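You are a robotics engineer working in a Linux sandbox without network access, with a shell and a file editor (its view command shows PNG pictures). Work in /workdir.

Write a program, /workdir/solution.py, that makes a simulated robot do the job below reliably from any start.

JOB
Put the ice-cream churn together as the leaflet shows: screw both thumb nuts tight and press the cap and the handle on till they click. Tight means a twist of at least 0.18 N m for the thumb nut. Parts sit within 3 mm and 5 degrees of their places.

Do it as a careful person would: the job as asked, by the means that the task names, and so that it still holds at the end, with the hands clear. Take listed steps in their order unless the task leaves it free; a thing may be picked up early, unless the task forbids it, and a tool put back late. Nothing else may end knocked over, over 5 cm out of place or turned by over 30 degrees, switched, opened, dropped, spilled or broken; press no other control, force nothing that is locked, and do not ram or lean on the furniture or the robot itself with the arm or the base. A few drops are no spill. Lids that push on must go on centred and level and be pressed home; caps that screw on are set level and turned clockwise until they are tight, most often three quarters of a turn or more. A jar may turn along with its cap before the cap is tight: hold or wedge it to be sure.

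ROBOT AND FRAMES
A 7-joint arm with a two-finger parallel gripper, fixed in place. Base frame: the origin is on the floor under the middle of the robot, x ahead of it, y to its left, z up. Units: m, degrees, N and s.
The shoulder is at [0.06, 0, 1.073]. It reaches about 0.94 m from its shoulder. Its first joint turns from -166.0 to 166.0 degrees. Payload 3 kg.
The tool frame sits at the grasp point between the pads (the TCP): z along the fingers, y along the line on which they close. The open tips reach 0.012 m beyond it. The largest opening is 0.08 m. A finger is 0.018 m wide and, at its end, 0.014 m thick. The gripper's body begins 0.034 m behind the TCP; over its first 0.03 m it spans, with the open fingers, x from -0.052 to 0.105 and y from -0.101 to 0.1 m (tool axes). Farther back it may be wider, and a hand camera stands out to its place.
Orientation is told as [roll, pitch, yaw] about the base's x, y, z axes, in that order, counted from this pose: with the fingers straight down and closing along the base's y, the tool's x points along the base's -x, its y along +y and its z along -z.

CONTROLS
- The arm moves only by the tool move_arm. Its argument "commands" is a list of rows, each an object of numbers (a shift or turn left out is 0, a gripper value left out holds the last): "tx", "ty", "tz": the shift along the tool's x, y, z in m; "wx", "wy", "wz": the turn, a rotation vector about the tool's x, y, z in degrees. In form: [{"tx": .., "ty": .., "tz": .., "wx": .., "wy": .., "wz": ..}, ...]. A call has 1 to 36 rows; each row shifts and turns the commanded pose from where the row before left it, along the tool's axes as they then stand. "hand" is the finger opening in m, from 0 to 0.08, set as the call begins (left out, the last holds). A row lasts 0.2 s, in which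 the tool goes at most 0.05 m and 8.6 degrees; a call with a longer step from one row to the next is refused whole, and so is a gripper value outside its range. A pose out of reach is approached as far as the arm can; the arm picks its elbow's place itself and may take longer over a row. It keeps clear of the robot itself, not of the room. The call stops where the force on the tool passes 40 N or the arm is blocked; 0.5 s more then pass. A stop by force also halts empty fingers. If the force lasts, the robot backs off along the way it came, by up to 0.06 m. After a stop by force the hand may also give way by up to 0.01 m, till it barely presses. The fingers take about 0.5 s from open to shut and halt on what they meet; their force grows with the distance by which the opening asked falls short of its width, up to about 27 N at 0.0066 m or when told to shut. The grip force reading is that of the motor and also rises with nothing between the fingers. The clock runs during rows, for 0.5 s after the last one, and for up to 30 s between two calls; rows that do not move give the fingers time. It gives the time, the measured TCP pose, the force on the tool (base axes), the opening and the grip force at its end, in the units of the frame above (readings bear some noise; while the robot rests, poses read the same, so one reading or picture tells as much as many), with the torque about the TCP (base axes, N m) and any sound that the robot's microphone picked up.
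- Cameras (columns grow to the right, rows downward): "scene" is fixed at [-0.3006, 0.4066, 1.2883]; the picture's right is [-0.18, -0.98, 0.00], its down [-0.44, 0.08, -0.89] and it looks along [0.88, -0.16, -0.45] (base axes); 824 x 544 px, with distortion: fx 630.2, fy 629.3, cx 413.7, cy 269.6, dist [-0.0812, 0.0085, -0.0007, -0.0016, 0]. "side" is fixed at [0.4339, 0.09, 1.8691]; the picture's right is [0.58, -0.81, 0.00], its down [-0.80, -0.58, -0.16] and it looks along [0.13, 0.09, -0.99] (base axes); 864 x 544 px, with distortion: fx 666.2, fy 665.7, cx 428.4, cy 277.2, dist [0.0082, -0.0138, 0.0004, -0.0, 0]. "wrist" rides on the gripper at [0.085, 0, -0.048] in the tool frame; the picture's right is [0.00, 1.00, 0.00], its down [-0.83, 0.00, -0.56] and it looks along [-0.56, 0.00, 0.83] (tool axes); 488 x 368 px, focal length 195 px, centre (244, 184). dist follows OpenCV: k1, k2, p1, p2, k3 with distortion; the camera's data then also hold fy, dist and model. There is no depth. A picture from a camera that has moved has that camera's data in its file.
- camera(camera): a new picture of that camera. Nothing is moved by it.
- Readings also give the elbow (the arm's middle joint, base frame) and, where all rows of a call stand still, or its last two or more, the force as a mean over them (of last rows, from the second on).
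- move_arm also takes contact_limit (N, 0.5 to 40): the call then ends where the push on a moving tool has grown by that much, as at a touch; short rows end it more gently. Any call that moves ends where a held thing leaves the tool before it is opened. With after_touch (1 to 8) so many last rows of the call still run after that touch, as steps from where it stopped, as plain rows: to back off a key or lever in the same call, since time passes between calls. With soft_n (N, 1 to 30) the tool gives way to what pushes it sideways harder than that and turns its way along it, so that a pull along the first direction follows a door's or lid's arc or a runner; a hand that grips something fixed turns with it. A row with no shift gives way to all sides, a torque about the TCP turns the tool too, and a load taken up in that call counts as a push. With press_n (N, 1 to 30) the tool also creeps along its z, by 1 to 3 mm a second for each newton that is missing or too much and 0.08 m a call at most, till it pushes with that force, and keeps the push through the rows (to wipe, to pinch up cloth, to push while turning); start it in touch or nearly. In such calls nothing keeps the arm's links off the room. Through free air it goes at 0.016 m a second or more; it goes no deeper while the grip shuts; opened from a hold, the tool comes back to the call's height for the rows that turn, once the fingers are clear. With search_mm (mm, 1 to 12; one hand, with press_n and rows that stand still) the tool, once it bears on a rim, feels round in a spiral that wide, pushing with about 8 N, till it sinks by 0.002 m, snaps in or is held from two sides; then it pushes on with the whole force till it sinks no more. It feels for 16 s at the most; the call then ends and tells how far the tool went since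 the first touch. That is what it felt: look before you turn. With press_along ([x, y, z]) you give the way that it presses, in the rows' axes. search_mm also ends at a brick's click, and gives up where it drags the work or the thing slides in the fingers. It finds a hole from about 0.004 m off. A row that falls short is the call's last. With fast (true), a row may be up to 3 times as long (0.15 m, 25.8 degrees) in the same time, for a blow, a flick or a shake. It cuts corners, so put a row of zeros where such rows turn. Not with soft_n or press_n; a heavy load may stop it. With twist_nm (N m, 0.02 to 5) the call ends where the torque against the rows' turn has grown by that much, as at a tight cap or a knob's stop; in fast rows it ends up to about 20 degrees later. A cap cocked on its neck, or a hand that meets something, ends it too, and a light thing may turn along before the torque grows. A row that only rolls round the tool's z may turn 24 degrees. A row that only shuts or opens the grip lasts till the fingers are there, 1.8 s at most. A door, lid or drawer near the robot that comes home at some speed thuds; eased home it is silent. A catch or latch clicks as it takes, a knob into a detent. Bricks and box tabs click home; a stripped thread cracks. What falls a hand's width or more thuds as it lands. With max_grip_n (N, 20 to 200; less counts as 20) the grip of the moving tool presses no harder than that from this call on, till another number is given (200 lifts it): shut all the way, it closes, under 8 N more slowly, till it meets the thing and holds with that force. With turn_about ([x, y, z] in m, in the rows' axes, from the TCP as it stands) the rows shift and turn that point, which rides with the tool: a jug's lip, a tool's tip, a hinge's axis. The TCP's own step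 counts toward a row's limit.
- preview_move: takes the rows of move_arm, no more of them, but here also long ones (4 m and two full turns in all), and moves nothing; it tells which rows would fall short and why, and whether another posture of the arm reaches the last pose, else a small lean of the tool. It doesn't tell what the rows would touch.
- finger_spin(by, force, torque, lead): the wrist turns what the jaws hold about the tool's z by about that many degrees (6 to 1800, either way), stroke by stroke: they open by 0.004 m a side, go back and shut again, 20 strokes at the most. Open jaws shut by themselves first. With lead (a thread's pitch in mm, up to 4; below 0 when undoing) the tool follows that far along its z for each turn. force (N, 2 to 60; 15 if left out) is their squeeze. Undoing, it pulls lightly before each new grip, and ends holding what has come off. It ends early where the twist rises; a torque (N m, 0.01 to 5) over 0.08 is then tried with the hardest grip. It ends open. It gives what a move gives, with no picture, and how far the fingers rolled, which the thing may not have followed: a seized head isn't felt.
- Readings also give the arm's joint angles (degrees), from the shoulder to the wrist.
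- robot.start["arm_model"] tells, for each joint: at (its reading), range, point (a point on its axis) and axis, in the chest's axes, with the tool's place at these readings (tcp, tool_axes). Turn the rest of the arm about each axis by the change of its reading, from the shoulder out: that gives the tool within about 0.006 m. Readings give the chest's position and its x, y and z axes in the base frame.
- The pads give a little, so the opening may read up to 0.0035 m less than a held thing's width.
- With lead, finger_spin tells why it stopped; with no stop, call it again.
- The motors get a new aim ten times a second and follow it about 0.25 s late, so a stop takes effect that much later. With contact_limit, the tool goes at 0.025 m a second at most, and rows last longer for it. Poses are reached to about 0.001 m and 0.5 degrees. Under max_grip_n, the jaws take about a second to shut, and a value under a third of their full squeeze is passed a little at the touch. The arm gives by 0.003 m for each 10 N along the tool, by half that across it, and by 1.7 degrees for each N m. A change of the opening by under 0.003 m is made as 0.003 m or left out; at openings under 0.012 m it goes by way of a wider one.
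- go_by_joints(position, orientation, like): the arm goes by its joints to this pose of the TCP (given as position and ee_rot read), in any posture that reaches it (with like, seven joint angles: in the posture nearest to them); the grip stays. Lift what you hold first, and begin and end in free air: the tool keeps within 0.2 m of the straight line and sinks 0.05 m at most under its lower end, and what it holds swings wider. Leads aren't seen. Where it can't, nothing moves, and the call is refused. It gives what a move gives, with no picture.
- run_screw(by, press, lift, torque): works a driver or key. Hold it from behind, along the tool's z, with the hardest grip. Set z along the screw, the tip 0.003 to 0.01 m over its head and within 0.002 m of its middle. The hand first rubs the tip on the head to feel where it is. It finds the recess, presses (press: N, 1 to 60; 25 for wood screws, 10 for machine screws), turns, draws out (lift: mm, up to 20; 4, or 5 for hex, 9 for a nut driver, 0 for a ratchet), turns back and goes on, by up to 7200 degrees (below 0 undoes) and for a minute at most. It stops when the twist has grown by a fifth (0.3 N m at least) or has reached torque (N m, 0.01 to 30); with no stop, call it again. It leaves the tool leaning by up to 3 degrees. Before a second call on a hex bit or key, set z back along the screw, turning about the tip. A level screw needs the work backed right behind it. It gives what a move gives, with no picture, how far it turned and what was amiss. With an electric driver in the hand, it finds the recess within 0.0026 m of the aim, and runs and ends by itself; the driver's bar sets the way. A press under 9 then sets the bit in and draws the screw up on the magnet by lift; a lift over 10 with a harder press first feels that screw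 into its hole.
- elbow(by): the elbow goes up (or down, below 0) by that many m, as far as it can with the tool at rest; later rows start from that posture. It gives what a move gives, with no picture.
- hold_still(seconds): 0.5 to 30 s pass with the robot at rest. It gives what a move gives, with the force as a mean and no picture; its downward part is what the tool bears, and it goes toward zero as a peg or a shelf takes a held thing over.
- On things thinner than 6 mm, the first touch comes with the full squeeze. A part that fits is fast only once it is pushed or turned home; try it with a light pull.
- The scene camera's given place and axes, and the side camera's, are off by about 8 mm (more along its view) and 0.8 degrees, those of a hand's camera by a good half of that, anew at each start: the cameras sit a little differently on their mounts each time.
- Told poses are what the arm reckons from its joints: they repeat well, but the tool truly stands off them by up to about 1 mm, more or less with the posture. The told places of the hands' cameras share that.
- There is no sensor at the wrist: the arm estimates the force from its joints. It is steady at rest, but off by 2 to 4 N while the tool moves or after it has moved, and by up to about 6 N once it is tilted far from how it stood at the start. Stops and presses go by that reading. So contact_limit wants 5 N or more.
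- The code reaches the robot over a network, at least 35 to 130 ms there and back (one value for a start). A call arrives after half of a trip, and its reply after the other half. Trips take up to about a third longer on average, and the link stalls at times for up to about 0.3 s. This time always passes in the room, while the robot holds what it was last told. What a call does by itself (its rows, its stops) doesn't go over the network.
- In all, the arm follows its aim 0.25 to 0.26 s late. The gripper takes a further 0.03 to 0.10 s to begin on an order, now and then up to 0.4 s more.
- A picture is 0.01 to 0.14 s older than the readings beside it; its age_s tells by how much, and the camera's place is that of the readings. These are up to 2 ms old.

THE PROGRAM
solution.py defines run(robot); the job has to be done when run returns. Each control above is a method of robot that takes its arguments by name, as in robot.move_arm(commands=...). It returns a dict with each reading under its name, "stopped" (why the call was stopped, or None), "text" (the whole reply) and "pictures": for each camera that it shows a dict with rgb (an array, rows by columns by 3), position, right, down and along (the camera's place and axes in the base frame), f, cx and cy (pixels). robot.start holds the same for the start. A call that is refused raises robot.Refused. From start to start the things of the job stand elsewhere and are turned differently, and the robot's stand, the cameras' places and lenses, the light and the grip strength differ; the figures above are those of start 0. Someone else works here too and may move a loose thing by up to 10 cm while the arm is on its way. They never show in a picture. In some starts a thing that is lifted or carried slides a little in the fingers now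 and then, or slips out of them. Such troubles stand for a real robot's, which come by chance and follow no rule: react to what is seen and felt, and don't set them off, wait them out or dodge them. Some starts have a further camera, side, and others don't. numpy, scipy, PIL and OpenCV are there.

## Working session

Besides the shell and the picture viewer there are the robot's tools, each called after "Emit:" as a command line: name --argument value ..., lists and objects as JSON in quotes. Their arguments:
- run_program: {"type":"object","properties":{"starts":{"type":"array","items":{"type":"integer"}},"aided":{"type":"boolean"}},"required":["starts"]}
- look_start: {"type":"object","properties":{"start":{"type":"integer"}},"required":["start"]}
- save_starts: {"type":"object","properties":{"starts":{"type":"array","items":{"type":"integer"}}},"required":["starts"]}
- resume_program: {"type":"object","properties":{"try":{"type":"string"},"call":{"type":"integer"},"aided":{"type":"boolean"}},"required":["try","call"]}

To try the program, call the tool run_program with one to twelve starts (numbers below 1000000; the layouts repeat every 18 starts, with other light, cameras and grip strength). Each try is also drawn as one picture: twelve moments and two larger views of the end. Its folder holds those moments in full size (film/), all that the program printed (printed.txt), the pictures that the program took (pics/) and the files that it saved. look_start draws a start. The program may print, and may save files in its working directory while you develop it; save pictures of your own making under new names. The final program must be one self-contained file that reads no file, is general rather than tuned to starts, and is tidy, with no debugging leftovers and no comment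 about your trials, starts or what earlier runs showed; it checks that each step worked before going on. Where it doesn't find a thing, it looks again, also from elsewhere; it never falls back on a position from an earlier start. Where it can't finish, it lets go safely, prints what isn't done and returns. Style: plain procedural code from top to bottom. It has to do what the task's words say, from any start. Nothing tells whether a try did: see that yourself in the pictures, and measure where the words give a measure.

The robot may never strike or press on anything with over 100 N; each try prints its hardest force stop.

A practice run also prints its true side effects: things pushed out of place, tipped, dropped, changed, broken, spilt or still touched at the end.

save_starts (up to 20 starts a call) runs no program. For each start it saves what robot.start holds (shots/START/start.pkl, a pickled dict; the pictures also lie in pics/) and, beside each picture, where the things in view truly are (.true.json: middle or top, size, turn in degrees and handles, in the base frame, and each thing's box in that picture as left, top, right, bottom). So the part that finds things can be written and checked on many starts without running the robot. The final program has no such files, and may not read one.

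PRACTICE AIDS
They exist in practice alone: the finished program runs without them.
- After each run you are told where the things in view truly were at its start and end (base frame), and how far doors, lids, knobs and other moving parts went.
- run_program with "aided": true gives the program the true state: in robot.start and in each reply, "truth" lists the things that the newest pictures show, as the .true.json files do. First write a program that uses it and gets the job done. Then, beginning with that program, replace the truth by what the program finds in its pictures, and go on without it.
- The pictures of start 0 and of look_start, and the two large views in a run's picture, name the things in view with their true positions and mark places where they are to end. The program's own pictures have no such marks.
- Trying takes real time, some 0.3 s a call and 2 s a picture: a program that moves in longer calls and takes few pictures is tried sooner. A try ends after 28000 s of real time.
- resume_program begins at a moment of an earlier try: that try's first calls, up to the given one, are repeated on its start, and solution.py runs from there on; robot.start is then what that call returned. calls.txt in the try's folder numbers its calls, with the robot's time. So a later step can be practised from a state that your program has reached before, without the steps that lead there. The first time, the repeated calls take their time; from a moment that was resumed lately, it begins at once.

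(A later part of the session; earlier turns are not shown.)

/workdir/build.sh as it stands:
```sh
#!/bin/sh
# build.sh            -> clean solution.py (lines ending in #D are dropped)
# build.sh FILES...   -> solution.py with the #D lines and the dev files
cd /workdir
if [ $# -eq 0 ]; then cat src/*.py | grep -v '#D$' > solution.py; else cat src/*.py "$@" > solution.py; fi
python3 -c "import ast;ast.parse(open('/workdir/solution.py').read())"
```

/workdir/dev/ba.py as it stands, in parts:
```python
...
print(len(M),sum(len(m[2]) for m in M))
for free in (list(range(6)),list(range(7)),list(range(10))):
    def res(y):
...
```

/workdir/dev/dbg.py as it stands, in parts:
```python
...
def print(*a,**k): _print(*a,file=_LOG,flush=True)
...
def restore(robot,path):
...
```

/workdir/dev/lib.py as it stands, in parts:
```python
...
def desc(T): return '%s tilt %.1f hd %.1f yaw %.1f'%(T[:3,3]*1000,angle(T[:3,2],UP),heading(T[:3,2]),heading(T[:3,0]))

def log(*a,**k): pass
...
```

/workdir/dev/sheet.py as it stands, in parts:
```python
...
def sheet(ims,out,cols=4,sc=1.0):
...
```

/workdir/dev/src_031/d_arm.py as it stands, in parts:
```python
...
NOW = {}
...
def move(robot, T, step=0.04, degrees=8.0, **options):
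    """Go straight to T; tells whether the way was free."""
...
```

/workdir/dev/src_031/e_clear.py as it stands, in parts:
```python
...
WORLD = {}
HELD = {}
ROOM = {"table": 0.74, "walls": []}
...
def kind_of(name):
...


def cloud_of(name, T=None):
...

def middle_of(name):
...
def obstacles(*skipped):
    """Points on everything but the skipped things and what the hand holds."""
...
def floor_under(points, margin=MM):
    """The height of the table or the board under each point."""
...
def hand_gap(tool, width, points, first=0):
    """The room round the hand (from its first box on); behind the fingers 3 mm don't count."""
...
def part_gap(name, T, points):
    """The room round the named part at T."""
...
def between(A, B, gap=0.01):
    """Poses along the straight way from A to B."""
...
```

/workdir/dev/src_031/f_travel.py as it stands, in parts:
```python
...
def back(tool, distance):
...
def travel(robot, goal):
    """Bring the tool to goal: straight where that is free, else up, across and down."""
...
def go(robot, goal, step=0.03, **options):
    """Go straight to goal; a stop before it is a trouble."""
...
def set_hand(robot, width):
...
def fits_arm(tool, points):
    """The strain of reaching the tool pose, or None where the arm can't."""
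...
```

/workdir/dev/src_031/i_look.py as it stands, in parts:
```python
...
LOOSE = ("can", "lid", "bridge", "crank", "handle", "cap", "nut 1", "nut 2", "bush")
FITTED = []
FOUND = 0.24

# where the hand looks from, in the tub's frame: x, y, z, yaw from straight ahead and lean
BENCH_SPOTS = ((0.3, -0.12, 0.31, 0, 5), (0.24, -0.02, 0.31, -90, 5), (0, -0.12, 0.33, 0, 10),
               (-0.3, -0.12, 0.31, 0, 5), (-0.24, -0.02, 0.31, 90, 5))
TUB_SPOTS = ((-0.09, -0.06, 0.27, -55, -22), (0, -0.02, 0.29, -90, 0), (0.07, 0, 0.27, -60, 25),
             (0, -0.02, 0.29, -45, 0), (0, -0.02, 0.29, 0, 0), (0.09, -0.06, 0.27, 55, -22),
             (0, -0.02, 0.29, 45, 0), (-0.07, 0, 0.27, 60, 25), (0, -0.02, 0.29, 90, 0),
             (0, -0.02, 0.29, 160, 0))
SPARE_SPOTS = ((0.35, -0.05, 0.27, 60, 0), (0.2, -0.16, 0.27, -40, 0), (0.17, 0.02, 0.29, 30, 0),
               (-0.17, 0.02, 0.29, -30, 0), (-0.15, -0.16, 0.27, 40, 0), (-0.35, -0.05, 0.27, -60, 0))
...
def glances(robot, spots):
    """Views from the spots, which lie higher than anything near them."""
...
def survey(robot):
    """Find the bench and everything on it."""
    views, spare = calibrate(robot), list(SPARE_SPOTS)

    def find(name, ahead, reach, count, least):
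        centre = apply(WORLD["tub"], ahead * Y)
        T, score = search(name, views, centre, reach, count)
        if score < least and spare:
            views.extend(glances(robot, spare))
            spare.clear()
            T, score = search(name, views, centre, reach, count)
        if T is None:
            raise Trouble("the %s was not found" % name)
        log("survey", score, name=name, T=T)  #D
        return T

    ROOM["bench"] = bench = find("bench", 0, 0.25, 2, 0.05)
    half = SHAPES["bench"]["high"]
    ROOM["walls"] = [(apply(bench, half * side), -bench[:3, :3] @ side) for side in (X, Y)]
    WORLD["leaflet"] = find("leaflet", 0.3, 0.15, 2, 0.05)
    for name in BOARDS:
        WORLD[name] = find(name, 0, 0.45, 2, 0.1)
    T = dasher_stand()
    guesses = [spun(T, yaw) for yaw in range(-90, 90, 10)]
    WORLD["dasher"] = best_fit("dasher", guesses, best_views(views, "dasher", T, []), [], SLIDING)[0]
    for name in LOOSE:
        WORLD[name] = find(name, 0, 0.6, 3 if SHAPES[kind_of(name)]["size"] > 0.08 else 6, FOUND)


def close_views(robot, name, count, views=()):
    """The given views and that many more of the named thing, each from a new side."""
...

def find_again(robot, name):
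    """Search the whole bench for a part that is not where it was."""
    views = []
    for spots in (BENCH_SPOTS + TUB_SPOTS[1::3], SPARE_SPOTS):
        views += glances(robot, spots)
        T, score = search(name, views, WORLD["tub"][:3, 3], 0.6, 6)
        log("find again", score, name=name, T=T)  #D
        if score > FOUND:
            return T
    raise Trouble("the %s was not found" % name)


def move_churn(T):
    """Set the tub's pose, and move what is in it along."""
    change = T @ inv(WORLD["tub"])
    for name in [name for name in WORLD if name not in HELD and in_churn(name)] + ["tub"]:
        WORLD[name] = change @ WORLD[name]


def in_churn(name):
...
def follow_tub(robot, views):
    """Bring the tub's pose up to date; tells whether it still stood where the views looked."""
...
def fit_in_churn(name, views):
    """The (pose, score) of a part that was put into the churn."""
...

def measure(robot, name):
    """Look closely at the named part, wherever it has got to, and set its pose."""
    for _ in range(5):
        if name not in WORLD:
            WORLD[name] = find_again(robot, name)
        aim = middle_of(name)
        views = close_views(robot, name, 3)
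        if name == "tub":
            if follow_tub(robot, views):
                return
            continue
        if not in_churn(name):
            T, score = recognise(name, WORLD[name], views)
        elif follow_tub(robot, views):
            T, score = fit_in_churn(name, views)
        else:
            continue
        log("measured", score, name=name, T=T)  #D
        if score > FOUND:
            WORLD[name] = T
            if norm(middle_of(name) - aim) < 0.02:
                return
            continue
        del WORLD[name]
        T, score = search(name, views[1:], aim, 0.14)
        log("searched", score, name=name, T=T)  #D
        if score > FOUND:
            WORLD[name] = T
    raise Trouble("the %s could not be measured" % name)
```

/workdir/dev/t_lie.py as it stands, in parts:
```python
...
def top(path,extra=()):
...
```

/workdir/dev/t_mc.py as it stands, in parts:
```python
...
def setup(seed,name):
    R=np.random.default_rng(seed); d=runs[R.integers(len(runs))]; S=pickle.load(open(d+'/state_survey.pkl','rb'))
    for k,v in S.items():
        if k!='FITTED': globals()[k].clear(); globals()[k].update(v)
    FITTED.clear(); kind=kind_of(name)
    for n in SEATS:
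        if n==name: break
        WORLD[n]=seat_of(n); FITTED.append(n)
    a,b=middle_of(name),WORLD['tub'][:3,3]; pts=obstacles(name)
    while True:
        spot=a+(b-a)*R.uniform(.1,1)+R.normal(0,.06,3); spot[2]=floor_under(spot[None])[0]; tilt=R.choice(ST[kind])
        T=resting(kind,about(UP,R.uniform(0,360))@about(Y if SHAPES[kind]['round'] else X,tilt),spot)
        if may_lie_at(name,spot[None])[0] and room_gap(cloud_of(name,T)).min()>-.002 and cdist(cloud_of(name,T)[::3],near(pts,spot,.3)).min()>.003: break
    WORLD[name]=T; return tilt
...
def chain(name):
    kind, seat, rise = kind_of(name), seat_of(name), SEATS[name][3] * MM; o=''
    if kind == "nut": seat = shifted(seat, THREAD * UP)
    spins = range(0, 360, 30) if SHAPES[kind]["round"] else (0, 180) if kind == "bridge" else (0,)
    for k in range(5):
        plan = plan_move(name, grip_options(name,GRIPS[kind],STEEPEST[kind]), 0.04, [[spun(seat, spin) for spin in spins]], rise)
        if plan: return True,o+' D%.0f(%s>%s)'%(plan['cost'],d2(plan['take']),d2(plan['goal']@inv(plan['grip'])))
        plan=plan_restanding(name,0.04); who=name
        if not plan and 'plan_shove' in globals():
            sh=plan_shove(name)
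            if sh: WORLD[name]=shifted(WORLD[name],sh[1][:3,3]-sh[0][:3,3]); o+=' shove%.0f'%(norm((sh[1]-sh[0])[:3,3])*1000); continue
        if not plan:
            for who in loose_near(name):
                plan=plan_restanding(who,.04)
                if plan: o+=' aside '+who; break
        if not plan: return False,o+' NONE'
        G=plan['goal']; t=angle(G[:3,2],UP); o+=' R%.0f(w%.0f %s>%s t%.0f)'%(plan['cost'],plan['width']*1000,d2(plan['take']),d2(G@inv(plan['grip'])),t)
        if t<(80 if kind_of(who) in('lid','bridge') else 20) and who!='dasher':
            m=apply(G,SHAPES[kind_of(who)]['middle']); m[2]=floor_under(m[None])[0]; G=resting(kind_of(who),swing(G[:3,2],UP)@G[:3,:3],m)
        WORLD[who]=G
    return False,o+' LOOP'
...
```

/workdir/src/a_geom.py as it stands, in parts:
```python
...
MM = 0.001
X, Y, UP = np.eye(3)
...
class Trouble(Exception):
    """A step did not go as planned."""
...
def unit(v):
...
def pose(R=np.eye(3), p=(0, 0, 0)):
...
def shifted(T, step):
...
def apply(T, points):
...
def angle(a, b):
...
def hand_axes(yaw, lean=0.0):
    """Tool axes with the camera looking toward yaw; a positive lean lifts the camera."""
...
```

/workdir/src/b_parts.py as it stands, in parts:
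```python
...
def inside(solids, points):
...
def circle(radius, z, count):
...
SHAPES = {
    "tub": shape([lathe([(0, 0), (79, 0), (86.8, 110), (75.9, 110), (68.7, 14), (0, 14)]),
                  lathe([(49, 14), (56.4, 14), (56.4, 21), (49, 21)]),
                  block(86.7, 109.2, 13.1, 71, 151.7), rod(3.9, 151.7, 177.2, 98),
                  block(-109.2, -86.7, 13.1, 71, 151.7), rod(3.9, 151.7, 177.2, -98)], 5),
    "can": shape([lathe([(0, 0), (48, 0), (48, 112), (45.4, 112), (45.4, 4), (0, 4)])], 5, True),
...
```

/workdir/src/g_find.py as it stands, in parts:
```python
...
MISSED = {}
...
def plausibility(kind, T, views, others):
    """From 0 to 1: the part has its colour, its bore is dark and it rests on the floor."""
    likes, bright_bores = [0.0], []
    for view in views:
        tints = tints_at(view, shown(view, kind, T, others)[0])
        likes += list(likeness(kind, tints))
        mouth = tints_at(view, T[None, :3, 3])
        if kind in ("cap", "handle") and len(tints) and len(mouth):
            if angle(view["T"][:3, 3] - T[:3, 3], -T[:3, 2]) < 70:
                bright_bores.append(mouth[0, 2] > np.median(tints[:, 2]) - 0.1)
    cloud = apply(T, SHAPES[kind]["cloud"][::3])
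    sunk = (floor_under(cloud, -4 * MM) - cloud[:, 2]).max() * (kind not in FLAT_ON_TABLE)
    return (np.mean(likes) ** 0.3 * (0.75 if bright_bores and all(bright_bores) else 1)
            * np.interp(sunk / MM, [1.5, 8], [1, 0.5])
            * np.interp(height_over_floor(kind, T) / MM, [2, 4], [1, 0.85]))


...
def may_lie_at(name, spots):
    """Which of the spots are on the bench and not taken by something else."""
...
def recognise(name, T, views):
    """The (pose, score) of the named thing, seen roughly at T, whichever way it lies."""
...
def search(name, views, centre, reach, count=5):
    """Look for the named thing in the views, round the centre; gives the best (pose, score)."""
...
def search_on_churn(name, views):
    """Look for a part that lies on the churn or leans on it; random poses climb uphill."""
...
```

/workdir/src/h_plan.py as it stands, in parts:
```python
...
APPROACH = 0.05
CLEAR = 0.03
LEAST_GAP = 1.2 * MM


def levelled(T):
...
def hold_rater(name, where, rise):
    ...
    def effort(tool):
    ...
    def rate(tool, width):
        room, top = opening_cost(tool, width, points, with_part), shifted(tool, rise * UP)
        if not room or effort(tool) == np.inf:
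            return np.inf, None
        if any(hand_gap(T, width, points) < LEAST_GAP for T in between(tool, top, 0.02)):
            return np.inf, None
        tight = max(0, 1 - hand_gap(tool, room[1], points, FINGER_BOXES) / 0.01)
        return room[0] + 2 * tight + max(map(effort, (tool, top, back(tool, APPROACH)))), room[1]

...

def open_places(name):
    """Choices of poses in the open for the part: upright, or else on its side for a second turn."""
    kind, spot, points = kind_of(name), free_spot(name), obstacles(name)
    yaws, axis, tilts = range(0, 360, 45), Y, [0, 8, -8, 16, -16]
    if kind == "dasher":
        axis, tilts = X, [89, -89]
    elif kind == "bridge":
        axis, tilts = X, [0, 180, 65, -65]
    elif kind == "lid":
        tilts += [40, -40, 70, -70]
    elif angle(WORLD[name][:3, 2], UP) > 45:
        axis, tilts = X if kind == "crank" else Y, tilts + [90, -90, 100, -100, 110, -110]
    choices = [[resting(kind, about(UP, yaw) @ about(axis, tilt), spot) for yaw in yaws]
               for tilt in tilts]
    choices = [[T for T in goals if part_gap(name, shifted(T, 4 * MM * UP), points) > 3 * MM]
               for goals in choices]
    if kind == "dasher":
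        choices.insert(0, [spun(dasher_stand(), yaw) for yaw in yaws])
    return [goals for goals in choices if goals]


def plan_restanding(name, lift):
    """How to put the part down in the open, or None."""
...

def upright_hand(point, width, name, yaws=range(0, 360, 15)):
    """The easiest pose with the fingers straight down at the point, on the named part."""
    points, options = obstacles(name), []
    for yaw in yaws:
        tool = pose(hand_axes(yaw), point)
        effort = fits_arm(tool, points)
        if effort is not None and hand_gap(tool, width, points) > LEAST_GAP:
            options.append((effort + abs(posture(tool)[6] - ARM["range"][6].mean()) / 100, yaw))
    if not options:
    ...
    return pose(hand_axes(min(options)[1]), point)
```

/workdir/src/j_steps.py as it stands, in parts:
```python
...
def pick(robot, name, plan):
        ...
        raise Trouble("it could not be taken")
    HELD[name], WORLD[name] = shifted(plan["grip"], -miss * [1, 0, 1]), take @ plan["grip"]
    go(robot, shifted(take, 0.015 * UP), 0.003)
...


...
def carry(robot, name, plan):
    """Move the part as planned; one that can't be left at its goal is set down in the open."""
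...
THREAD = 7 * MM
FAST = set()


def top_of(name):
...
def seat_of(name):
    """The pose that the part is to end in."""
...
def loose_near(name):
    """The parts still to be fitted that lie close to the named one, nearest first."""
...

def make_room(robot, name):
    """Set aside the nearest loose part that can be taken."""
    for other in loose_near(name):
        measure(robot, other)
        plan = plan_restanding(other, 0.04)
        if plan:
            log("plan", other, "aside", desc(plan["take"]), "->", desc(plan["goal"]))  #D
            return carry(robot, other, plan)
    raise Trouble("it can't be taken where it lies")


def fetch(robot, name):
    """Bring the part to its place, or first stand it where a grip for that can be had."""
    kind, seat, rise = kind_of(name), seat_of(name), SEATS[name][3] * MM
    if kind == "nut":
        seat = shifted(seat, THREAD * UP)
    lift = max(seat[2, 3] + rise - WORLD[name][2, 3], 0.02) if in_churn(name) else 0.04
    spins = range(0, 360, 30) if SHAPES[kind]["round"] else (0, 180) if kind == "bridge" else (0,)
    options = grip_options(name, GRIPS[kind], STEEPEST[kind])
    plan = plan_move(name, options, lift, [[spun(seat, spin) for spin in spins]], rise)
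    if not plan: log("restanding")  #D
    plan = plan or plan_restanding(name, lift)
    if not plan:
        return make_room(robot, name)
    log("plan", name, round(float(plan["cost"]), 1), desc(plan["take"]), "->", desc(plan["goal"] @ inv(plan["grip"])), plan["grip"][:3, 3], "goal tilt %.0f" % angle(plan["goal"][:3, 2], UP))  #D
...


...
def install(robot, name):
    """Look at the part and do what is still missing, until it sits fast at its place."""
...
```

```bash
cd /workdir; grep -H 'measured nut' runs/02[5-9]*/log.txt runs/03*/log.txt | awk -F'err' '{split($2,a,/[][]/); split(a[2],b," "); if (b[1]^2+b[2]^2+b[3]^2>49) print}' | cut -c6-150 | awk 'NR%6==1' | head -5
python3 - <<'E'
p='src/g_find.py'; s=open(p).read()
s=s.replace('''    """From 0 to 1: the part has its colour, its bore is dark and it rests on the floor."""''',
'''    """From 0 to 1: it has its colour, its bore is dark, it rests on the floor and is in nothing."""''')
s=s.replace('''    return (np.mean(likes) ** 0.3 * (0.75 if bright_bores and all(bright_bores) else 1)
            * np.interp(sunk / MM, [1.5, 8], [1, 0.5])
''','''    overlap = sum(inside(SHAPES[other]["solids"], apply(inv(where), cloud)).mean()
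                  for other, where in others)
    return (np.mean(likes) ** 0.3 * (0.75 if bright_bores and all(bright_bores) else 1)
            * np.interp(sunk / MM, [1.5, 8], [1, 0.5]) * np.interp(overlap, [0.03, 0.2], [1, 0.5])
''')
open(p,'w').write(s)

p='src/i_look.py'; s=open(p).read()
s=s.replace("FOUND = 0.24\n","FOUND = 0.24\nSURE = 0.4\n")
s=s.replace('''    for name in LOOSE:
        WORLD[name] = find(name, 0, 0.6, 3 if SHAPES[kind_of(name)]["size"] > 0.08 else 6, FOUND)
''','''    for name in LOOSE:
        WORLD[name] = find(name, 0, 0.6, 3 if SHAPES[kind_of(name)]["size"] > 0.08 else 6, FOUND)
''')
a=s.index('def find_again'); b=s.index('def move_churn')
s=s[:a]+'''def find_again(robot, name):
    """Search the whole bench, and the churn's top, for a part that is not where it was."""
    views = glances(robot, BENCH_SPOTS + TUB_SPOTS)
    follow_tub(robot, views[-len(TUB_SPOTS)::2])
    finds = [search(name, views, WORLD["tub"][:3, 3], 0.6, 6)]
    if finds[0][1] < SURE:
        finds.append(search_on_churn(name, views))
    if max(score for _, score in finds) < FOUND:
        finds.append(search(name, views + glances(robot, SPARE_SPOTS), WORLD["tub"][:3, 3], 0.6, 6))
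    T, score = max(finds, key=lambda find: find[1])
    log("find again", score, [round(f[1], 2) for f in finds], name=name, T=T)  #D
    if score < 0.6 * FOUND:
        MISSED.pop(name, None)
        raise Trouble("the %s was not found" % name)
    return T


'''+s[b:]
a=s.index('def measure(')
s=s[:a]+'''def measure(robot, name):
    """Look closely at the named part, wherever it has got to, and set its pose."""
    for _ in range(5):
        if name not in WORLD:
            WORLD[name] = find_again(robot, name)
        aim = middle_of(name)
        views = close_views(robot, name, 3)
        if (name == "tub" or in_churn(name)) and not follow_tub(robot, views):
            continue
        if name == "tub":
            return
        if norm((WORLD[name] - seat_of(name))[:2, 3]) < 0.006 and in_churn(name):
            T, score = fit_in_churn(name, views)
        else:
            T, score = recognise(name, WORLD[name], views)
        log("measured", score, name=name, T=T)  #D
        if score > FOUND:
            WORLD[name] = T
            if norm(middle_of(name) - aim) < 0.02:
                return
            continue
        aloft = in_churn(name)
        del WORLD[name]
        T, score = search_on_churn(name, views) if aloft else search(name, views[1:], aim, 0.14)
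        log("searched", score, name=name, T=T)  #D
        MISSED.setdefault(name, []).append(aim)
        if score > (SURE + FOUND) / 2:
            WORLD[name] = T
    raise Trouble("the %s could not be measured" % name)
'''
open(p,'w').write(s)

p='src/h_plan.py'; s=open(p).read()
s=s.replace('''def open_places(name):''','''def dead_end(name, T):
    """Whether the part has lain like this before, and could not be fitted from there."""
    part = SHAPES[kind_of(name)]
    axes = [2] if part["round"] or abs(T[2, 2]) > 0.9 and name == "dasher" else [0, 2]
    return any(norm(apply(T - old, part["middle"])) < 0.02
               and all(angle(T[:3, k], old[:3, k]) < 25 for k in axes)
               for old in DEAD_ENDS.get(name, []))


def open_places(name):''')
s=s.replace('''    return [goals for goals in choices if goals]
''','''    choices = [[T for T in goals if not dead_end(name, T)] for goals in choices]
    return [goals for goals in choices if goals]
''')
s=s.replace("LEAST_GAP = 1.2 * MM\n","LEAST_GAP = 1.2 * MM\nDEAD_ENDS = {}\n")
s=s.replace('''        if not room or effort(tool) == np.inf:''','''        if not room or angle(tool[:3, 2], -UP) > 80 or effort(tool) == np.inf:''')
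s=s.replace('''def upright_hand(''','''def plan_shove(name):
    """Tool poses (from, to) for pushing the part with shut fingers to more room, or None."""
    cloud, middle, points = cloud_of(name), middle_of(name), obstacles(name)
    tall, with_part = points[points[:, 2] > ROOM["table"] + 0.03][::5], np.vstack([points, cloud])

    def room(step):
        ends = apply(WORLD[name], SHAPES[kind_of(name)]["middle"] * [[1, 1, 1]]) + step
        return min(cdist(ends[:, :2], tall[:, :2]).min(), 0.15)

    options = []
    for way, length in product(circle(1, 0, 24), (0.03, 0.06, 0.09)):
        line = (cloud - middle)[abs(np.cross(way, cloud - middle)[:, 2]) < 0.012] @ way
        start = middle + way * (line.min() - 0.024)
        start[2] = floor_under(cloud).max() + 0.018
        steps = np.linspace(0.01 * way, length * way, 5) + 3 * MM * UP
        if (may_lie_at(name, middle[None] + 1.5 * length * way)[0]
                and all(part_gap(name, shifted(WORLD[name], step), points) > MM for step in steps)):
            options.append((room(length * way) - room(0), start, (length + 0.012) * way))
    for gain, start, step in sorted(options, key=lambda option: -option[0]):
        for lean, yaw in product((0, 20, -20, 35, -35), range(0, 360, 15)) if gain > 5 * MM else ():
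            tool = pose(hand_axes(yaw, lean), start)
            coming, going = between(tool, back(tool, APPROACH)), between(tool, shifted(tool, step))
            if (all(hand_gap(T, 0.0, with_part) > LEAST_GAP for T in coming)
                    and all(hand_gap(T, 0.0, points) > LEAST_GAP for T in going)
                    and all(fits_arm(T, points) is not None for T in (tool, going[-1]))):
                return tool, going[-1]
    return None


def upright_hand(''')
s=s.replace('''        ends = apply(WORLD[name], SHAPES[kind_of(name)]["middle"] * [[1, 1, 1]]) + step
        return min(cdist(ends[:, :2], tall[:, :2]).min(), 0.15)
''','''        return min(norm((tall - middle - step)[:, :2], axis=1).min(), 0.15)
''')
open(p,'w').write(s)

p='src/j_steps.py'; s=open(p).read()
a=s.index('def make_room'); b=s.index('def fetch')
s=s[:a]+'''def make_room(robot, name):
    """Set aside the nearest loose part that can be taken, or else push the named one clear."""
    for other in loose_near(name):
        if other != "dasher" and (other, name) not in SET_ASIDE:
            SET_ASIDE.add((other, name))
            measure(robot, other)
            plan = plan_restanding(other, 0.04)
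            if plan:
                log("plan", other, "aside", desc(plan["take"]), "->", desc(plan["goal"]))  #D
                return carry(robot, other, plan)
    shove = None if in_churn(name) else plan_shove(name)
    if not shove:
        raise Trouble("it can't be taken where it lies")
    log("plan", name, "shove", desc(shove[0]), "->", desc(shove[1]))  #D
    set_hand(robot, 0.0)
    travel(robot, back(shove[0], APPROACH))
    go(robot, shove[0], 0.002, contact_limit=8)
    move(robot, shove[1], 0.003, contact_limit=10)
    WORLD[name] = shifted(WORLD[name], 0.85 * (NOW["tool"] - shove[0])[:3, 3])
    go(robot, shifted(NOW["tool"], 0.01 * unit((shove[0] - shove[1])[:3, 3])), 0.003)
    go(robot, back(NOW["tool"], APPROACH), 0.008)


'''+s[b:]
s=s.replace("FAST = set()\n","FAST = set()\nSET_ASIDE = set()\n")
s=s.replace('''    if not plan: log("restanding")  #D
    plan = plan or plan_restanding(name, lift)
    if not plan:
''','''    if not plan:
        log("restanding")  #D
        DEAD_ENDS.setdefault(name, []).append(WORLD[name])
        plan = plan_restanding(name, lift)
    if not plan:
''')
s=s.replace('''    HELD[name], WORLD[name] = shifted(plan''','''    MISSED.pop(name, None)
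    HELD[name], WORLD[name] = shifted(plan''')
open(p,'w').write(s)

p='dev/t_mc.py'; s=open(p).read()
s=s.replace("FITTED.clear(); kind","FITTED.clear(); DEAD_ENDS.clear(); SET_ASIDE.clear(); kind")
a=s.index("        plan=plan_restanding(name,0.04); who=name"); b=s.index("        if not plan: return False")
s=s[:a]+'''        DEAD_ENDS.setdefault(name,[]).append(WORLD[name]); plan=plan_restanding(name,0.04); who=name
        if not plan:
            for who in loose_near(name):
                if who=='dasher' or who in SET_ASIDE: continue
                SET_ASIDE.add(who); plan=plan_restanding(who,.04)
                if plan: o+=' aside '+who; break
        if not plan:
            sh=plan_shove(name)
            if sh: d=(sh[1]-sh[0])[:3,3]; WORLD[name]=shifted(WORLD[name],d-.012*unit(d)); o+=' shove%.0f'%(norm(d)*1000); continue
'''+s[b:]
s=s.replace("range(5)","range(7)")
open(p,'w').write(s)
E
cd dev; export OMP_NUM_THREADS=1 OPENBLAS_NUM_THREADS=1; (ALL=1 timeout 560 python3 t_mc.py 0 6 lid can > /tmp/m1.txt 2>&1 &  timeout 560 python3 t_mc.py 0 12 bridge crank dasher > /tmp/m2.txt 2>&1; wait); cat /tmp/m1.txt /tmp/m2.txt | cut -c1-150
```

```text
025_start36/log.txt:[879 c228 p81] measured nut 1 0.31 [653.7 189.5 914.8] t4.2 h143 y-16.5 | err [ 0.3 -0.2 10.8] true t0 y-130.0
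025_start36/log.txt:[1073 c235 p105] measured nut 1 0.31 [651.5 186.6 914.9] t4.8 h7 y30.9 | err [-0.8 -0.3 10.9] true t0 y-131.0
025_start37/log.txt:[824 c219 p75] measured nut 1 0.33 [642.5 256.3 914.4] t2.5 h-117 y-158.6 | err [ 0.3  0.  10.4] true t0 y-19.0
025_start37/log.txt:[1012 c226 p99] measured nut 1 0.32 [643.4 254.7 914.2] t3.7 h109 y-133.8 | err [ 0.3 -0.8 10.2] true t0 y-18.0
025_start38/log.txt:[932 c209 p87] measured nut 1 0.30 [627.1 395.4 914.3] t0.7 h-117 y153.0 | err [ 1.   0.3 10.3] true t0 y125.0
lid 0 t180 [-225.  -52.]  shove72 NONE
lid 1 t180 [-101. -135.]  R19(w3 -35>75 t70) D6(40>40)
lid 2 t180 [-265. -145.]  R18(w3 -40>70 t70) D6(40>40)
lid 3 t180 [-238. -143.]  R18(w3 -40>70 t70) D6(40>40)
lid 4 t180 [-123.  -82.]  NONE
lid 5 t180 [ -94. -105.]  shove42 R20(w3 -35>75 t70) D6(40>40)
== lid bad 2 of 6 461s
bridge 6 t90 [-96.  44.]  shove42 NONE
bridge 7 t90 [361. 148.]  aside handle R11(w26 2>74 t16) NONE
bridge 9 t90 [310. 274.]  NONE
== bridge bad 3 of 12 163s
== crank bad 0 of 12 39s
dasher 9 t89 [-236.  120.]  NONE
== dasher bad 1 of 12 57s
```

```bash
cd /workdir/dev; cat > t_mc2.py <<'E'
from t_mc import *
import t_lie
ims=[]
for a in sys.argv[1:]:
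    name,seed=a.split(':'); setup(int(seed),name)
    for k in ('WORLD','ARM','ROOM','HELD'): t_lie.__dict__[k]=globals()[k]
    ims.append(lab(t_lie.top('/tmp/a.png',[cloud_of(name)[::7]])[100:680,80:920].copy(),a))
sheet(ims,'/workdir/v/t.png',2)
E
python3 t_mc2.py dasher:9 bridge:6 bridge:7 bridge:9
```

```text
(no output)
```

View /workdir/v/t.png

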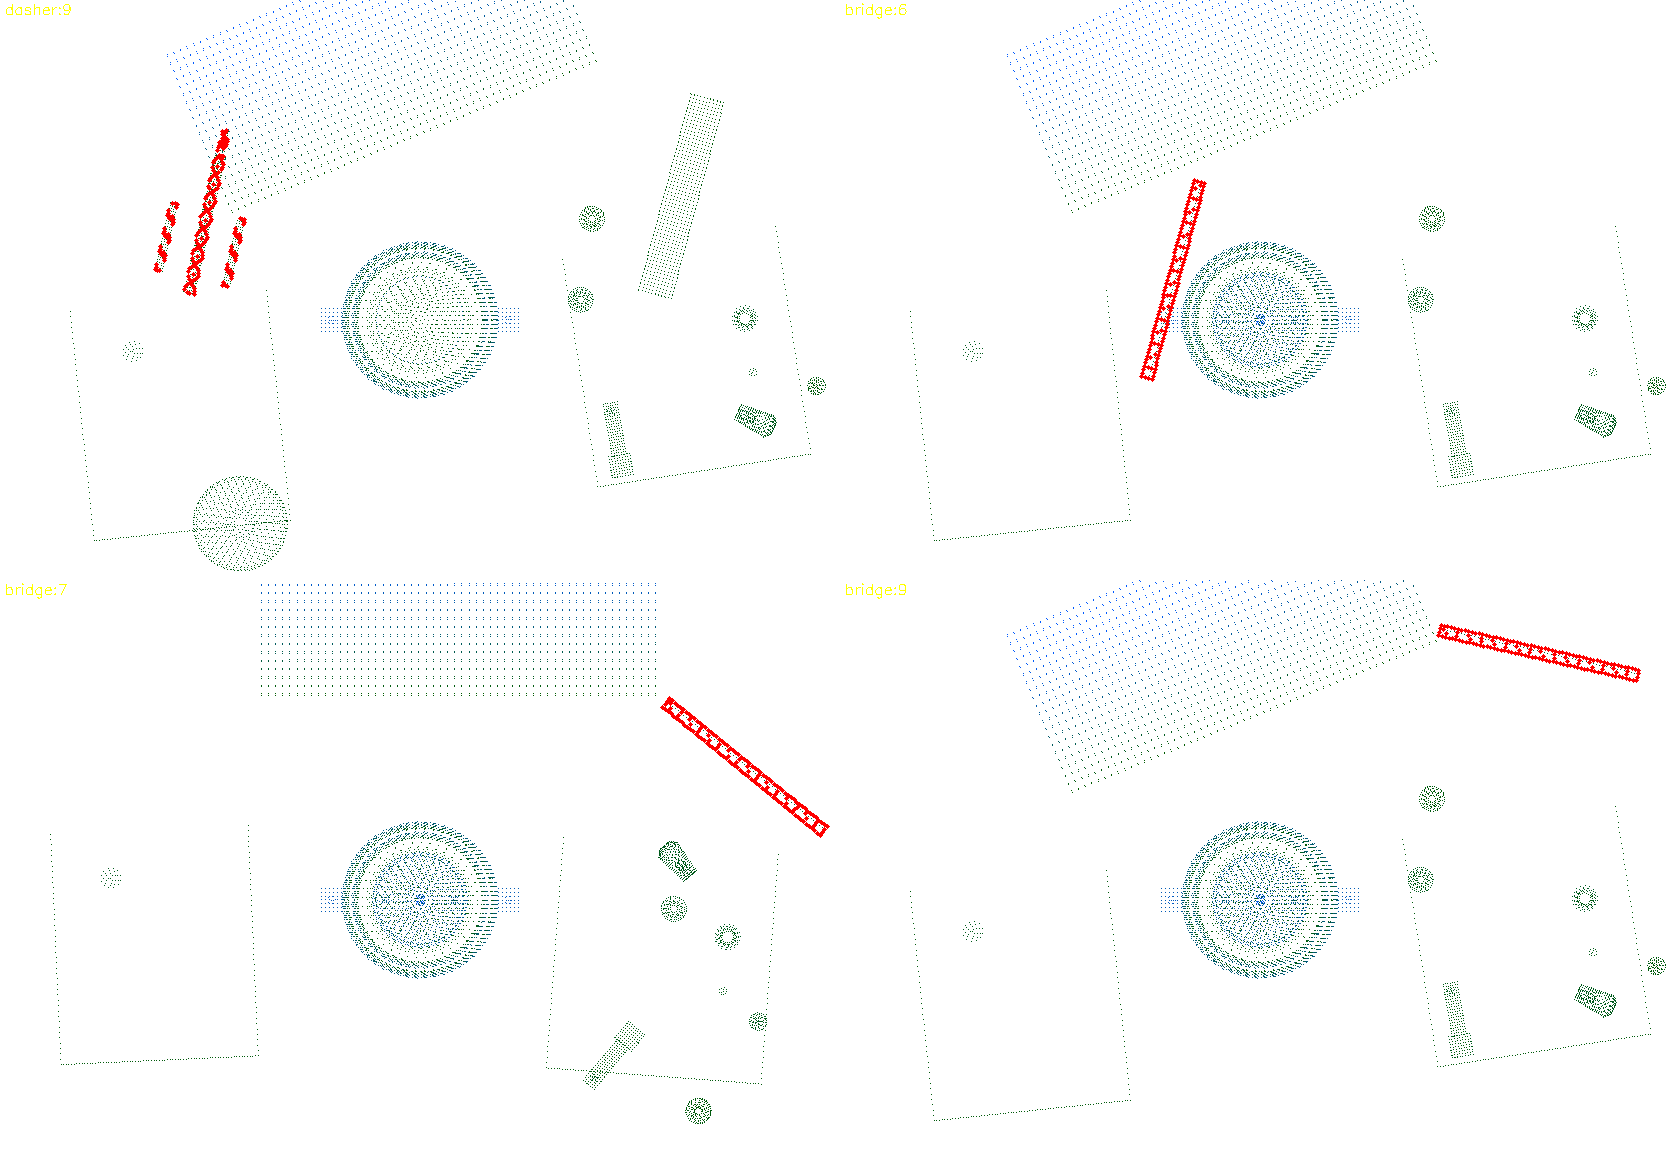

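```bash
cd /workdir; cat dev/x6.py; awk '{print}' runs/031_start59/calls.txt | sed -n '1,3p'; for a in 59:362 66:354 55:622 71:1358 65:1413; do s=${a%:*}; t=${a#*:}; python3 - <<E
import re
for l in open('runs/031_start$s/calls.txt'):
    m=re.findall(r'[\d.]+',l)
    if len(m)>1 and float(m[1])>=$t: print($s,l[:110].strip()); break
E
done; ls runs/031_start59/
```

```text
def xrun(robot):
    learn_arm(robot.start) if 'arm_model' in robot.start else None
    restore(robot,'/workdir/runs/023_start33/state_survey.pkl')
    name='bridge'; set_hand(robot,.08); measure(robot,name)
    plan=plan_restanding(name,.04); take=plan['take']
    log('plan',plan['cost'],desc(take),plan['opening'],plan['grip'][:3,3],posture(take)/1000,desc(take@plan['grip']))
    set_hand(robot, plan["opening"]); travel(robot, back(take, APPROACH)); snap(robot)
    go(robot, back(take, 0.03), 0.005, contact_limit=8)
    go(robot, take, 0.002, contact_limit=8); log('at',NOW['joints']/1000,state()); snap(robot)
    set_hand(robot,0.0); log('shut',state()); snap(robot); log('shut',state(),versus(name,take@plan['grip']))
    go(robot, shifted(take, 0.015 * UP), 0.003); snap(robot); log('up',state(),versus(name,NOW['tool']@plan['grip']))
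    go(robot, shifted(take, 0.04 * UP), 0.008); snap(robot); log('up',state(),versus(name,NOW['tool']@plan['grip']))
    HELD[name]=plan['grip']; follow_grip(name,snap(robot))
    deliver(robot, name, plan["goal"], plan["rise"], plan["release"]); set_hand(robot,.08); measure(robot,name)
1 1.4 s move_arm
2 2.9 s go_by_joints
3 3.9 s hold_still
59 196 362.2 s move_arm
66 194 354.5 s move_arm
55 331 622.9 s move_arm
71 609 1358.6 s move_arm
65 629 1414.3 s move_arm
calls.txt
film
film.png
log.txt
pics
pics.pkl
printed.txt
solution.py
state_can.pkl
state_end.pkl
state_survey.pkl
```

```bash
cd /workdir; cat > dev/x7.py <<'E'
# resume after a drop: fit just that part
CASES={362:('031_start59','can','dasher'),354:('031_start66','can','dasher'),622:('031_start55','lid','bridge'),1358:('031_start71','bush','crank'),1414:('031_start65','nut2','bush')}
def xrun(robot):
    d,st,name=CASES[int(robot.start['time'])]
    restore(robot,'/workdir/runs/%s/state_%s.pkl'%(d,st)); del WORLD[name]
    install(robot,name); print('INSTALLED',name)
E
./build.sh dev/dbg.py dev/x7.py
```

```text
(no output)
```

Emit:
resume_program --try "031_start59" --call 196 --aided true

```text
start 59: the program ran to its end; ended at 671 s after 174 calls; force stops 0; side effects: none; picture: runs/032_start59/film.png
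truly, at the start (base frame, m): churn tub middle [0.541, 0.334, 0.829], turned -46.0 degrees; churn can middle [0.308, 0.402, 0.806], turned -42.0 degrees; churn dasher middle [0.289, 0.591, 0.843], turned -38.0 degrees; can lid middle [0.143, 0.501, 0.763], turned -122.0 degrees; churn bridge middle [0.739, 0.166, 0.756], turned -45.0 degrees; white bush middle [0.742, 0.071, 0.76], turned -45.0 degrees; red crank middle [0.631, -0.003, 0.765], turned 139.0 degrees; thumb nut middle [0.724, -0.033, 0.75], turned -56.0 degrees; thumb nut middle [0.607, 0.09, 0.758], turned 138.0 degrees; shaft cap middle [0.491, 0.066, 0.748], turned 165.0 degrees; crank handle middle [0.827, 0.149, 0.756], turned 17.0 degrees; crank board middle [0.672, 0.099, 0.75], turned -45.0 degrees
truly, at the end (base frame, m): churn tub middle [0.541, 0.334, 0.829], turned -46.0 degrees; churn can middle [0.542, 0.335, 0.81], turned -48.0 degrees; churn dasher middle [0.542, 0.336, 0.851], turned 135.0 degrees; can lid middle [0.143, 0.5, 0.763], turned -122.0 degrees; churn bridge middle [0.739, 0.166, 0.756], turned -45.0 degrees; white bush middle [0.742, 0.071, 0.76], turned -45.0 degrees; red crank middle [0.631, -0.003, 0.765], turned 139.0 degrees; thumb nut middle [0.724, -0.033, 0.75], turned -56.0 degrees; thumb nut middle [0.607, 0.09, 0.758], turned 138.0 degrees; shaft cap middle [0.491, 0.066, 0.748], turned 165.0 degrees; crank handle middle [0.827, 0.149, 0.756], turned 17.0 degrees; crank board middle [0.672, 0.099, 0.75], turned -45.0 degrees; leaflet middle [0.742, 0.558, 0.873], turned -37.0 degrees; dasher board middle [0.279, 0.504, 0.752], turned -38.0 degrees
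```

```bash
cd /workdir; cat > dev/sl.sh <<'E'
#!/bin/sh
# short log of a run
sed -e 's/ c[0-9]* / /' -e 's/  */ /g' -e 's/F\[[^]]*\]//' -e 's/ h-\{0,1\}[0-9]* y/ y/g' /workdir/runs/$1*/log.txt | grep -v -e '\] tub tub' -e ' aloft ' -e '\] -> ' -e 'TROUBLE' -e 'hover tub' -e 'before' | cut -c1-${2:-150}
E
chmod +x dev/sl.sh; dev/sl.sh 032
```

```text
[418 p14] find again dasher 0.60 [0.6] [486.7 566.5 744.2] t89.6 y40.0 | err [ 1.2 -0.3 -1.1] true t90 y-140.0
[467 p17] measured dasher 0.52 [486.1 566.4 745.3] t89.9 y40.1 | err [ 0.7 -0.4 -0.5] true t90 y-140.0
[467 p17] off seat dasher [ 3.7 160.4 -104.5] 89.88 85.69
[467 p17] restanding 
[467 p17] plan dasher 9.00 [550.8 549. 753.2] t178.0 y-139.9 -> [387. 563.1 765.1] t179.0 y-180.0 [38. 55. 9.] goal tilt 89
[486 p18] shut [-0.3 0. 0.1]  w75.7 
[491 p19] in hand 0.43 slid 0.3 swung 1.3 w75.7 believed | err [ 1. -0.2 -0. ] true t90 y-140.0
[499 p20] in hand 0.37 slid -0.3 swung 0.8 w75.7 believed | err [ 0.2 -0.8 0. ] true t89 y-180.0
[508 p20] lowered 0 [ 0.7 1. -1.7]  w75.7 stopped in row 36: the force on the tool changed by as much as was ask 
[527 p23] measured dasher 0.51 [348.8 619. 755.6] t89.8 y0.1 | err [-0. -0.5 -0.1] true t90 y-180.0
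[527 p23] off seat dasher [-193.1 191.2 -94.1] 89.79 45.63
[527 p23] restanding 
[527 p23] plan dasher 9.20 [348.6 509.6 765.5] t165.0 y-89.3 -> [281.4 596.2 859. ] t105.0 y-37.9 [-103.3 -0. 37.5] goal tilt 0
[542 p24] shut [-0.3 0.3 0.3]  w11.2 
[546 p25] in hand 0.29 slid -0.2 swung 0.5 w11.2 believed | err [ 0.2 -0.9 0.2] true t89 y180.0
[554 p26] in hand 0.42 slid 1.4 swung 0.6 w11.2 believed | err [-0.1 0.3 0.5] true t0 y-129.0
[554 p26] SLIPPED 
[557 p27] in hand 0.38 slid 0.3 swung -0.2 w11.2 believed | err [ 0.7 0.3 -0.6] true t0 y-129.0
[563 p27] lowered 0 [ 1. 0.2 11.3]  w11.2 stopped in row 22: the force on the tool changed by as much as was ask 
[564 p28] in hand 0.39 slid -0.4 swung 0.0 w11.2 believed | err [ 0.2 0.2 -0.3] true t0 y-129.0
[571 p28] lowered 1 [ 0.7 0.3 -0.3]  w11.2 stopped in row 18: the force on the tool changed by as much as was ask 
[596 p31] measured dasher 0.47 [289.9 591. 750. ] t0.1 y50.6 | err [ 0.8 0. -0.5] true t0 y-129.0
[596 p31] off seat dasher [-252.3 255.7 -7.5] 0.07 96.16
[596 p31] plan dasher 0.20 [289.7 591. 922.5] t179.9 y-39.4 -> [542.1 335.3 930. ] t180.0 y-135.5 [ -0. -0. 172.5] goal tilt 0
[613 p32] shut [ 0.2 0.3 -0.6]  w7.8 
[618 p33] in hand 0.47 slid -0.0 swung 0.0 w7.8 believed | err [-0.2 -0.8 -0.7] true t1 y-129.0
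[624 p34] in hand 0.46 slid -0.0 swung 0.0 w7.8 believed | err [-0.7 -0.9 -0.5] true t0 y135.0
[652 p34] lowered 0 [-0.7 0.5 0.3]  w7.8 stopped in row 17: the force on the tool changed by as much as was ask 
[671 p37] measured dasher 0.45 [541.5 335.7 757.6] t0.3 y-45.7 | err [-0.1 -0.2 -0.9] true t0 y135.0
[671 p37] off seat dasher [-0.2 0.5 0.1] 0.28 -0.07
INSTALLED dasher
saved end t= 670.8
```

Emit:
resume_program --try "031_start66" --call 194 --aided true

```text
start 66: the program ran to its end; ended at 975 s after 339 calls; force stops 0; side effects: none; picture: runs/033_start66/film.png
truly, at the start (base frame, m): churn tub middle [0.509, 0.31, 0.829], turned -47.0 degrees; churn can middle [0.213, 0.266, 0.803], turned 49.0 degrees; churn dasher middle [0.271, 0.536, 0.843], turned -50.0 degrees; can lid middle [0.084, 0.474, 0.761], turned -140.0 degrees; churn bridge middle [0.844, 0.159, 0.746], turned 123.0 degrees; white bush middle [0.707, 0.035, 0.76], turned -45.0 degrees; red crank middle [0.578, -0.101, 0.755], turned -47.0 degrees; thumb nut middle [0.299, 0.182, 0.748], turned 170.0 degrees; thumb nut middle [0.757, -0.005, 0.754], turned 43.0 degrees; shaft cap middle [0.421, 0.112, 0.748], turned 48.0 degrees; crank handle middle [0.415, 0.061, 0.752], turned -83.0 degrees
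truly, at the end (base frame, m): churn tub middle [0.509, 0.31, 0.829], turned -47.0 degrees; churn can middle [0.509, 0.31, 0.81], turned 26.0 degrees; churn dasher middle [0.509, 0.31, 0.851], turned 133.0 degrees; can lid middle [0.084, 0.474, 0.761], turned -140.0 degrees; churn bridge middle [0.844, 0.159, 0.746], turned 123.0 degrees; white bush middle [0.707, 0.035, 0.76], turned -45.0 degrees; red crank middle [0.578, -0.101, 0.755], turned -47.0 degrees; thumb nut middle [0.299, 0.182, 0.748], turned 170.0 degrees; thumb nut middle [0.757, -0.005, 0.754], turned 43.0 degrees; shaft cap middle [0.421, 0.112, 0.748], turned 48.0 degrees; crank handle middle [0.415, 0.061, 0.752], turned -83.0 degrees; leaflet middle [0.732, 0.523, 0.873], turned -52.0 degrees; crank board middle [0.636, 0.064, 0.75], turned -45.0 degrees; dasher board middle [0.242, 0.453, 0.752], turned -50.0 degrees
```

Emit:
resume_program --try "031_start55" --call 331 --aided true

```text
start 55: the program ran to its end; ended at 1084 s after 261 calls; force stops 0; side effects: churn bridge was dropped, not set down; churn dasher was dropped, not set down; churn can was dropped, not set down; picture: runs/034_start55/film.png
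truly, at the start (base frame, m): churn tub middle [0.581, 0.334, 0.829], turned -51.0 degrees; churn can middle [0.457, 0.203, 0.796], turned -146.0 degrees; churn dasher middle [0.371, 0.582, 0.843], turned -46.0 degrees; can lid middle [0.361, 0.432, 0.764], turned 32.0 degrees; churn bridge middle [0.906, 0.114, 0.756], turned -21.0 degrees; white bush middle [0.813, 0.071, 0.76], turned -45.0 degrees; red crank middle [0.701, 0.018, 0.765], turned -136.0 degrees; thumb nut middle [0.678, 0.218, 0.752], turned 15.0 degrees; thumb nut middle [0.513, 0.129, 0.748], turned 148.0 degrees; shaft cap middle [0.589, 0.145, 0.748], turned 162.0 degrees; crank handle middle [0.838, -0.045, 0.752], turned -119.0 degrees; crank board middle [0.742, 0.099, 0.75], turned -45.0 degrees
truly, at the end (base frame, m): churn tub middle [0.574, 0.335, 0.829], turned -49.0 degrees; churn can middle [0.575, 0.336, 0.81], turned -32.0 degrees; churn dasher middle [0.574, 0.336, 0.851], turned -49.0 degrees; can lid middle [0.575, 0.336, 0.872], turned -42.0 degrees; churn bridge middle [0.574, 0.335, 0.898], turned -49.0 degrees; white bush middle [0.813, 0.071, 0.76], turned -45.0 degrees; red crank middle [0.701, 0.018, 0.765], turned -136.0 degrees; thumb nut middle [0.678, 0.218, 0.752], turned 15.0 degrees; thumb nut middle [0.513, 0.129, 0.748], turned 148.0 degrees; shaft cap middle [0.589, 0.145, 0.748], turned 162.0 degrees; crank handle middle [0.838, -0.045, 0.752], turned -119.0 degrees; leaflet middle [0.79, 0.573, 0.873], turned -42.0 degrees; crank board middle [0.742, 0.099, 0.75], turned -45.0 degrees; dasher board middle [0.348, 0.498, 0.752], turned -46.0 degrees
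```

Emit:
resume_program --try "031_start71" --call 609 --aided true

```text
start 71: the program ran to its end; ended at 1670 s after 178 calls; force stops 0; side effects: none; picture: runs/035_start71/film.png
truly, at the start (base frame, m): churn tub middle [0.534, 0.353, 0.829], turned -44.0 degrees; churn can middle [0.282, 0.334, 0.806], turned -10.0 degrees; churn dasher middle [0.316, 0.57, 0.843], turned -44.0 degrees; can lid middle [0.177, 0.524, 0.764], turned 11.0 degrees; churn bridge middle [0.737, 0.192, 0.756], turned -69.0 degrees; white bush middle [0.734, 0.063, 0.76], turned -51.0 degrees; red crank middle [0.578, -0.017, 0.763], turned 63.0 degrees; thumb nut middle [0.768, -0.04, 0.748], turned -133.0 degrees; thumb nut middle [0.608, -0.054, 0.752], turned -41.0 degrees; shaft cap middle [0.829, 0.089, 0.758], turned -49.0 degrees; crank handle middle [0.844, 0.033, 0.752], turned -180.0 degrees; crank board middle [0.667, 0.098, 0.75], turned -51.0 degrees
truly, at the end (base frame, m): churn tub middle [0.534, 0.351, 0.829], turned -44.0 degrees; churn can middle [0.534, 0.35, 0.81], turned -57.0 degrees; churn dasher middle [0.534, 0.35, 0.851], turned -44.0 degrees; can lid middle [0.534, 0.35, 0.872], turned 101.0 degrees; churn bridge middle [0.535, 0.351, 0.898], turned -44.0 degrees; white bush middle [0.534, 0.35, 0.904], turned -23.0 degrees; red crank middle [0.556, 0.33, 0.919], turned -44.0 degrees; thumb nut middle [0.604, 0.282, 0.912], turned -114.0 degrees; thumb nut middle [0.464, 0.419, 0.912], turned -21.0 degrees; shaft cap middle [0.829, 0.089, 0.758], turned -49.0 degrees; crank handle middle [0.844, 0.033, 0.752], turned -180.0 degrees; leaflet middle [0.74, 0.531, 0.873], turned -25.0 degrees; crank board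 middle [0.667, 0.098, 0.75], turned -51.0 degrees; dasher board middle [0.297, 0.485, 0.752], turned -44.0 degrees
```

Emit:
resume_program --try "031_start65" --call 629 --aided true

```text
start 65: the program ran to its end; ended at 2225 s after 527 calls; force stops 0; side effects: none; picture: runs/036_start65/film.png
truly, at the start (base frame, m): churn tub middle [0.486, 0.314, 0.829], turned -43.0 degrees; churn can middle [0.265, 0.39, 0.806], turned -42.0 degrees; churn dasher middle [0.246, 0.514, 0.843], turned -42.0 degrees; can lid middle [0.31, 0.207, 0.754], turned -159.0 degrees; churn bridge middle [0.753, 0.184, 0.746], turned 119.0 degrees; white bush middle [0.683, 0.029, 0.76], turned -42.0 degrees; red crank middle [0.426, 0.081, 0.755], turned -83.0 degrees; thumb nut middle [0.494, -0.032, 0.75], turned 134.0 degrees; thumb nut middle [0.776, -0.005, 0.748], turned -33.0 degrees; shaft cap middle [0.709, -0.103, 0.748], turned -113.0 degrees; crank handle middle [0.58, 0.186, 0.762], turned -134.0 degrees; dasher board middle [0.229, 0.428, 0.752], turned -42.0 degrees; leaflet middle [0.708, 0.523, 0.873], turned -54.0 degrees; crank board middle [0.611, 0.053, 0.75], turned -42.0 degrees
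truly, at the end (base frame, m): churn tub middle [0.484, 0.313, 0.829], turned -43.0 degrees; churn can middle [0.484, 0.313, 0.81], turned -145.0 degrees; churn dasher middle [0.484, 0.313, 0.851], turned -43.0 degrees; can lid middle [0.484, 0.313, 0.872], turned 134.0 degrees; churn bridge middle [0.484, 0.313, 0.898], turned 137.0 degrees; white bush middle [0.484, 0.313, 0.904], turned 26.0 degrees; red crank middle [0.426, 0.081, 0.755], turned -83.0 degrees; thumb nut middle [0.412, 0.38, 0.912], turned 171.0 degrees; thumb nut middle [0.555, 0.246, 0.912], turned -37.0 degrees; shaft cap middle [0.709, -0.103, 0.748], turned -113.0 degrees; crank handle middle [0.58, 0.186, 0.762], turned -134.0 degrees; leaflet middle [0.708, 0.523, 0.873], turned -54.0 degrees; dasher board middle [0.229, 0.428, 0.752], turned -42.0 degrees; crank board middle [0.611, 0.053, 0.75], turned -42.0 degrees
```

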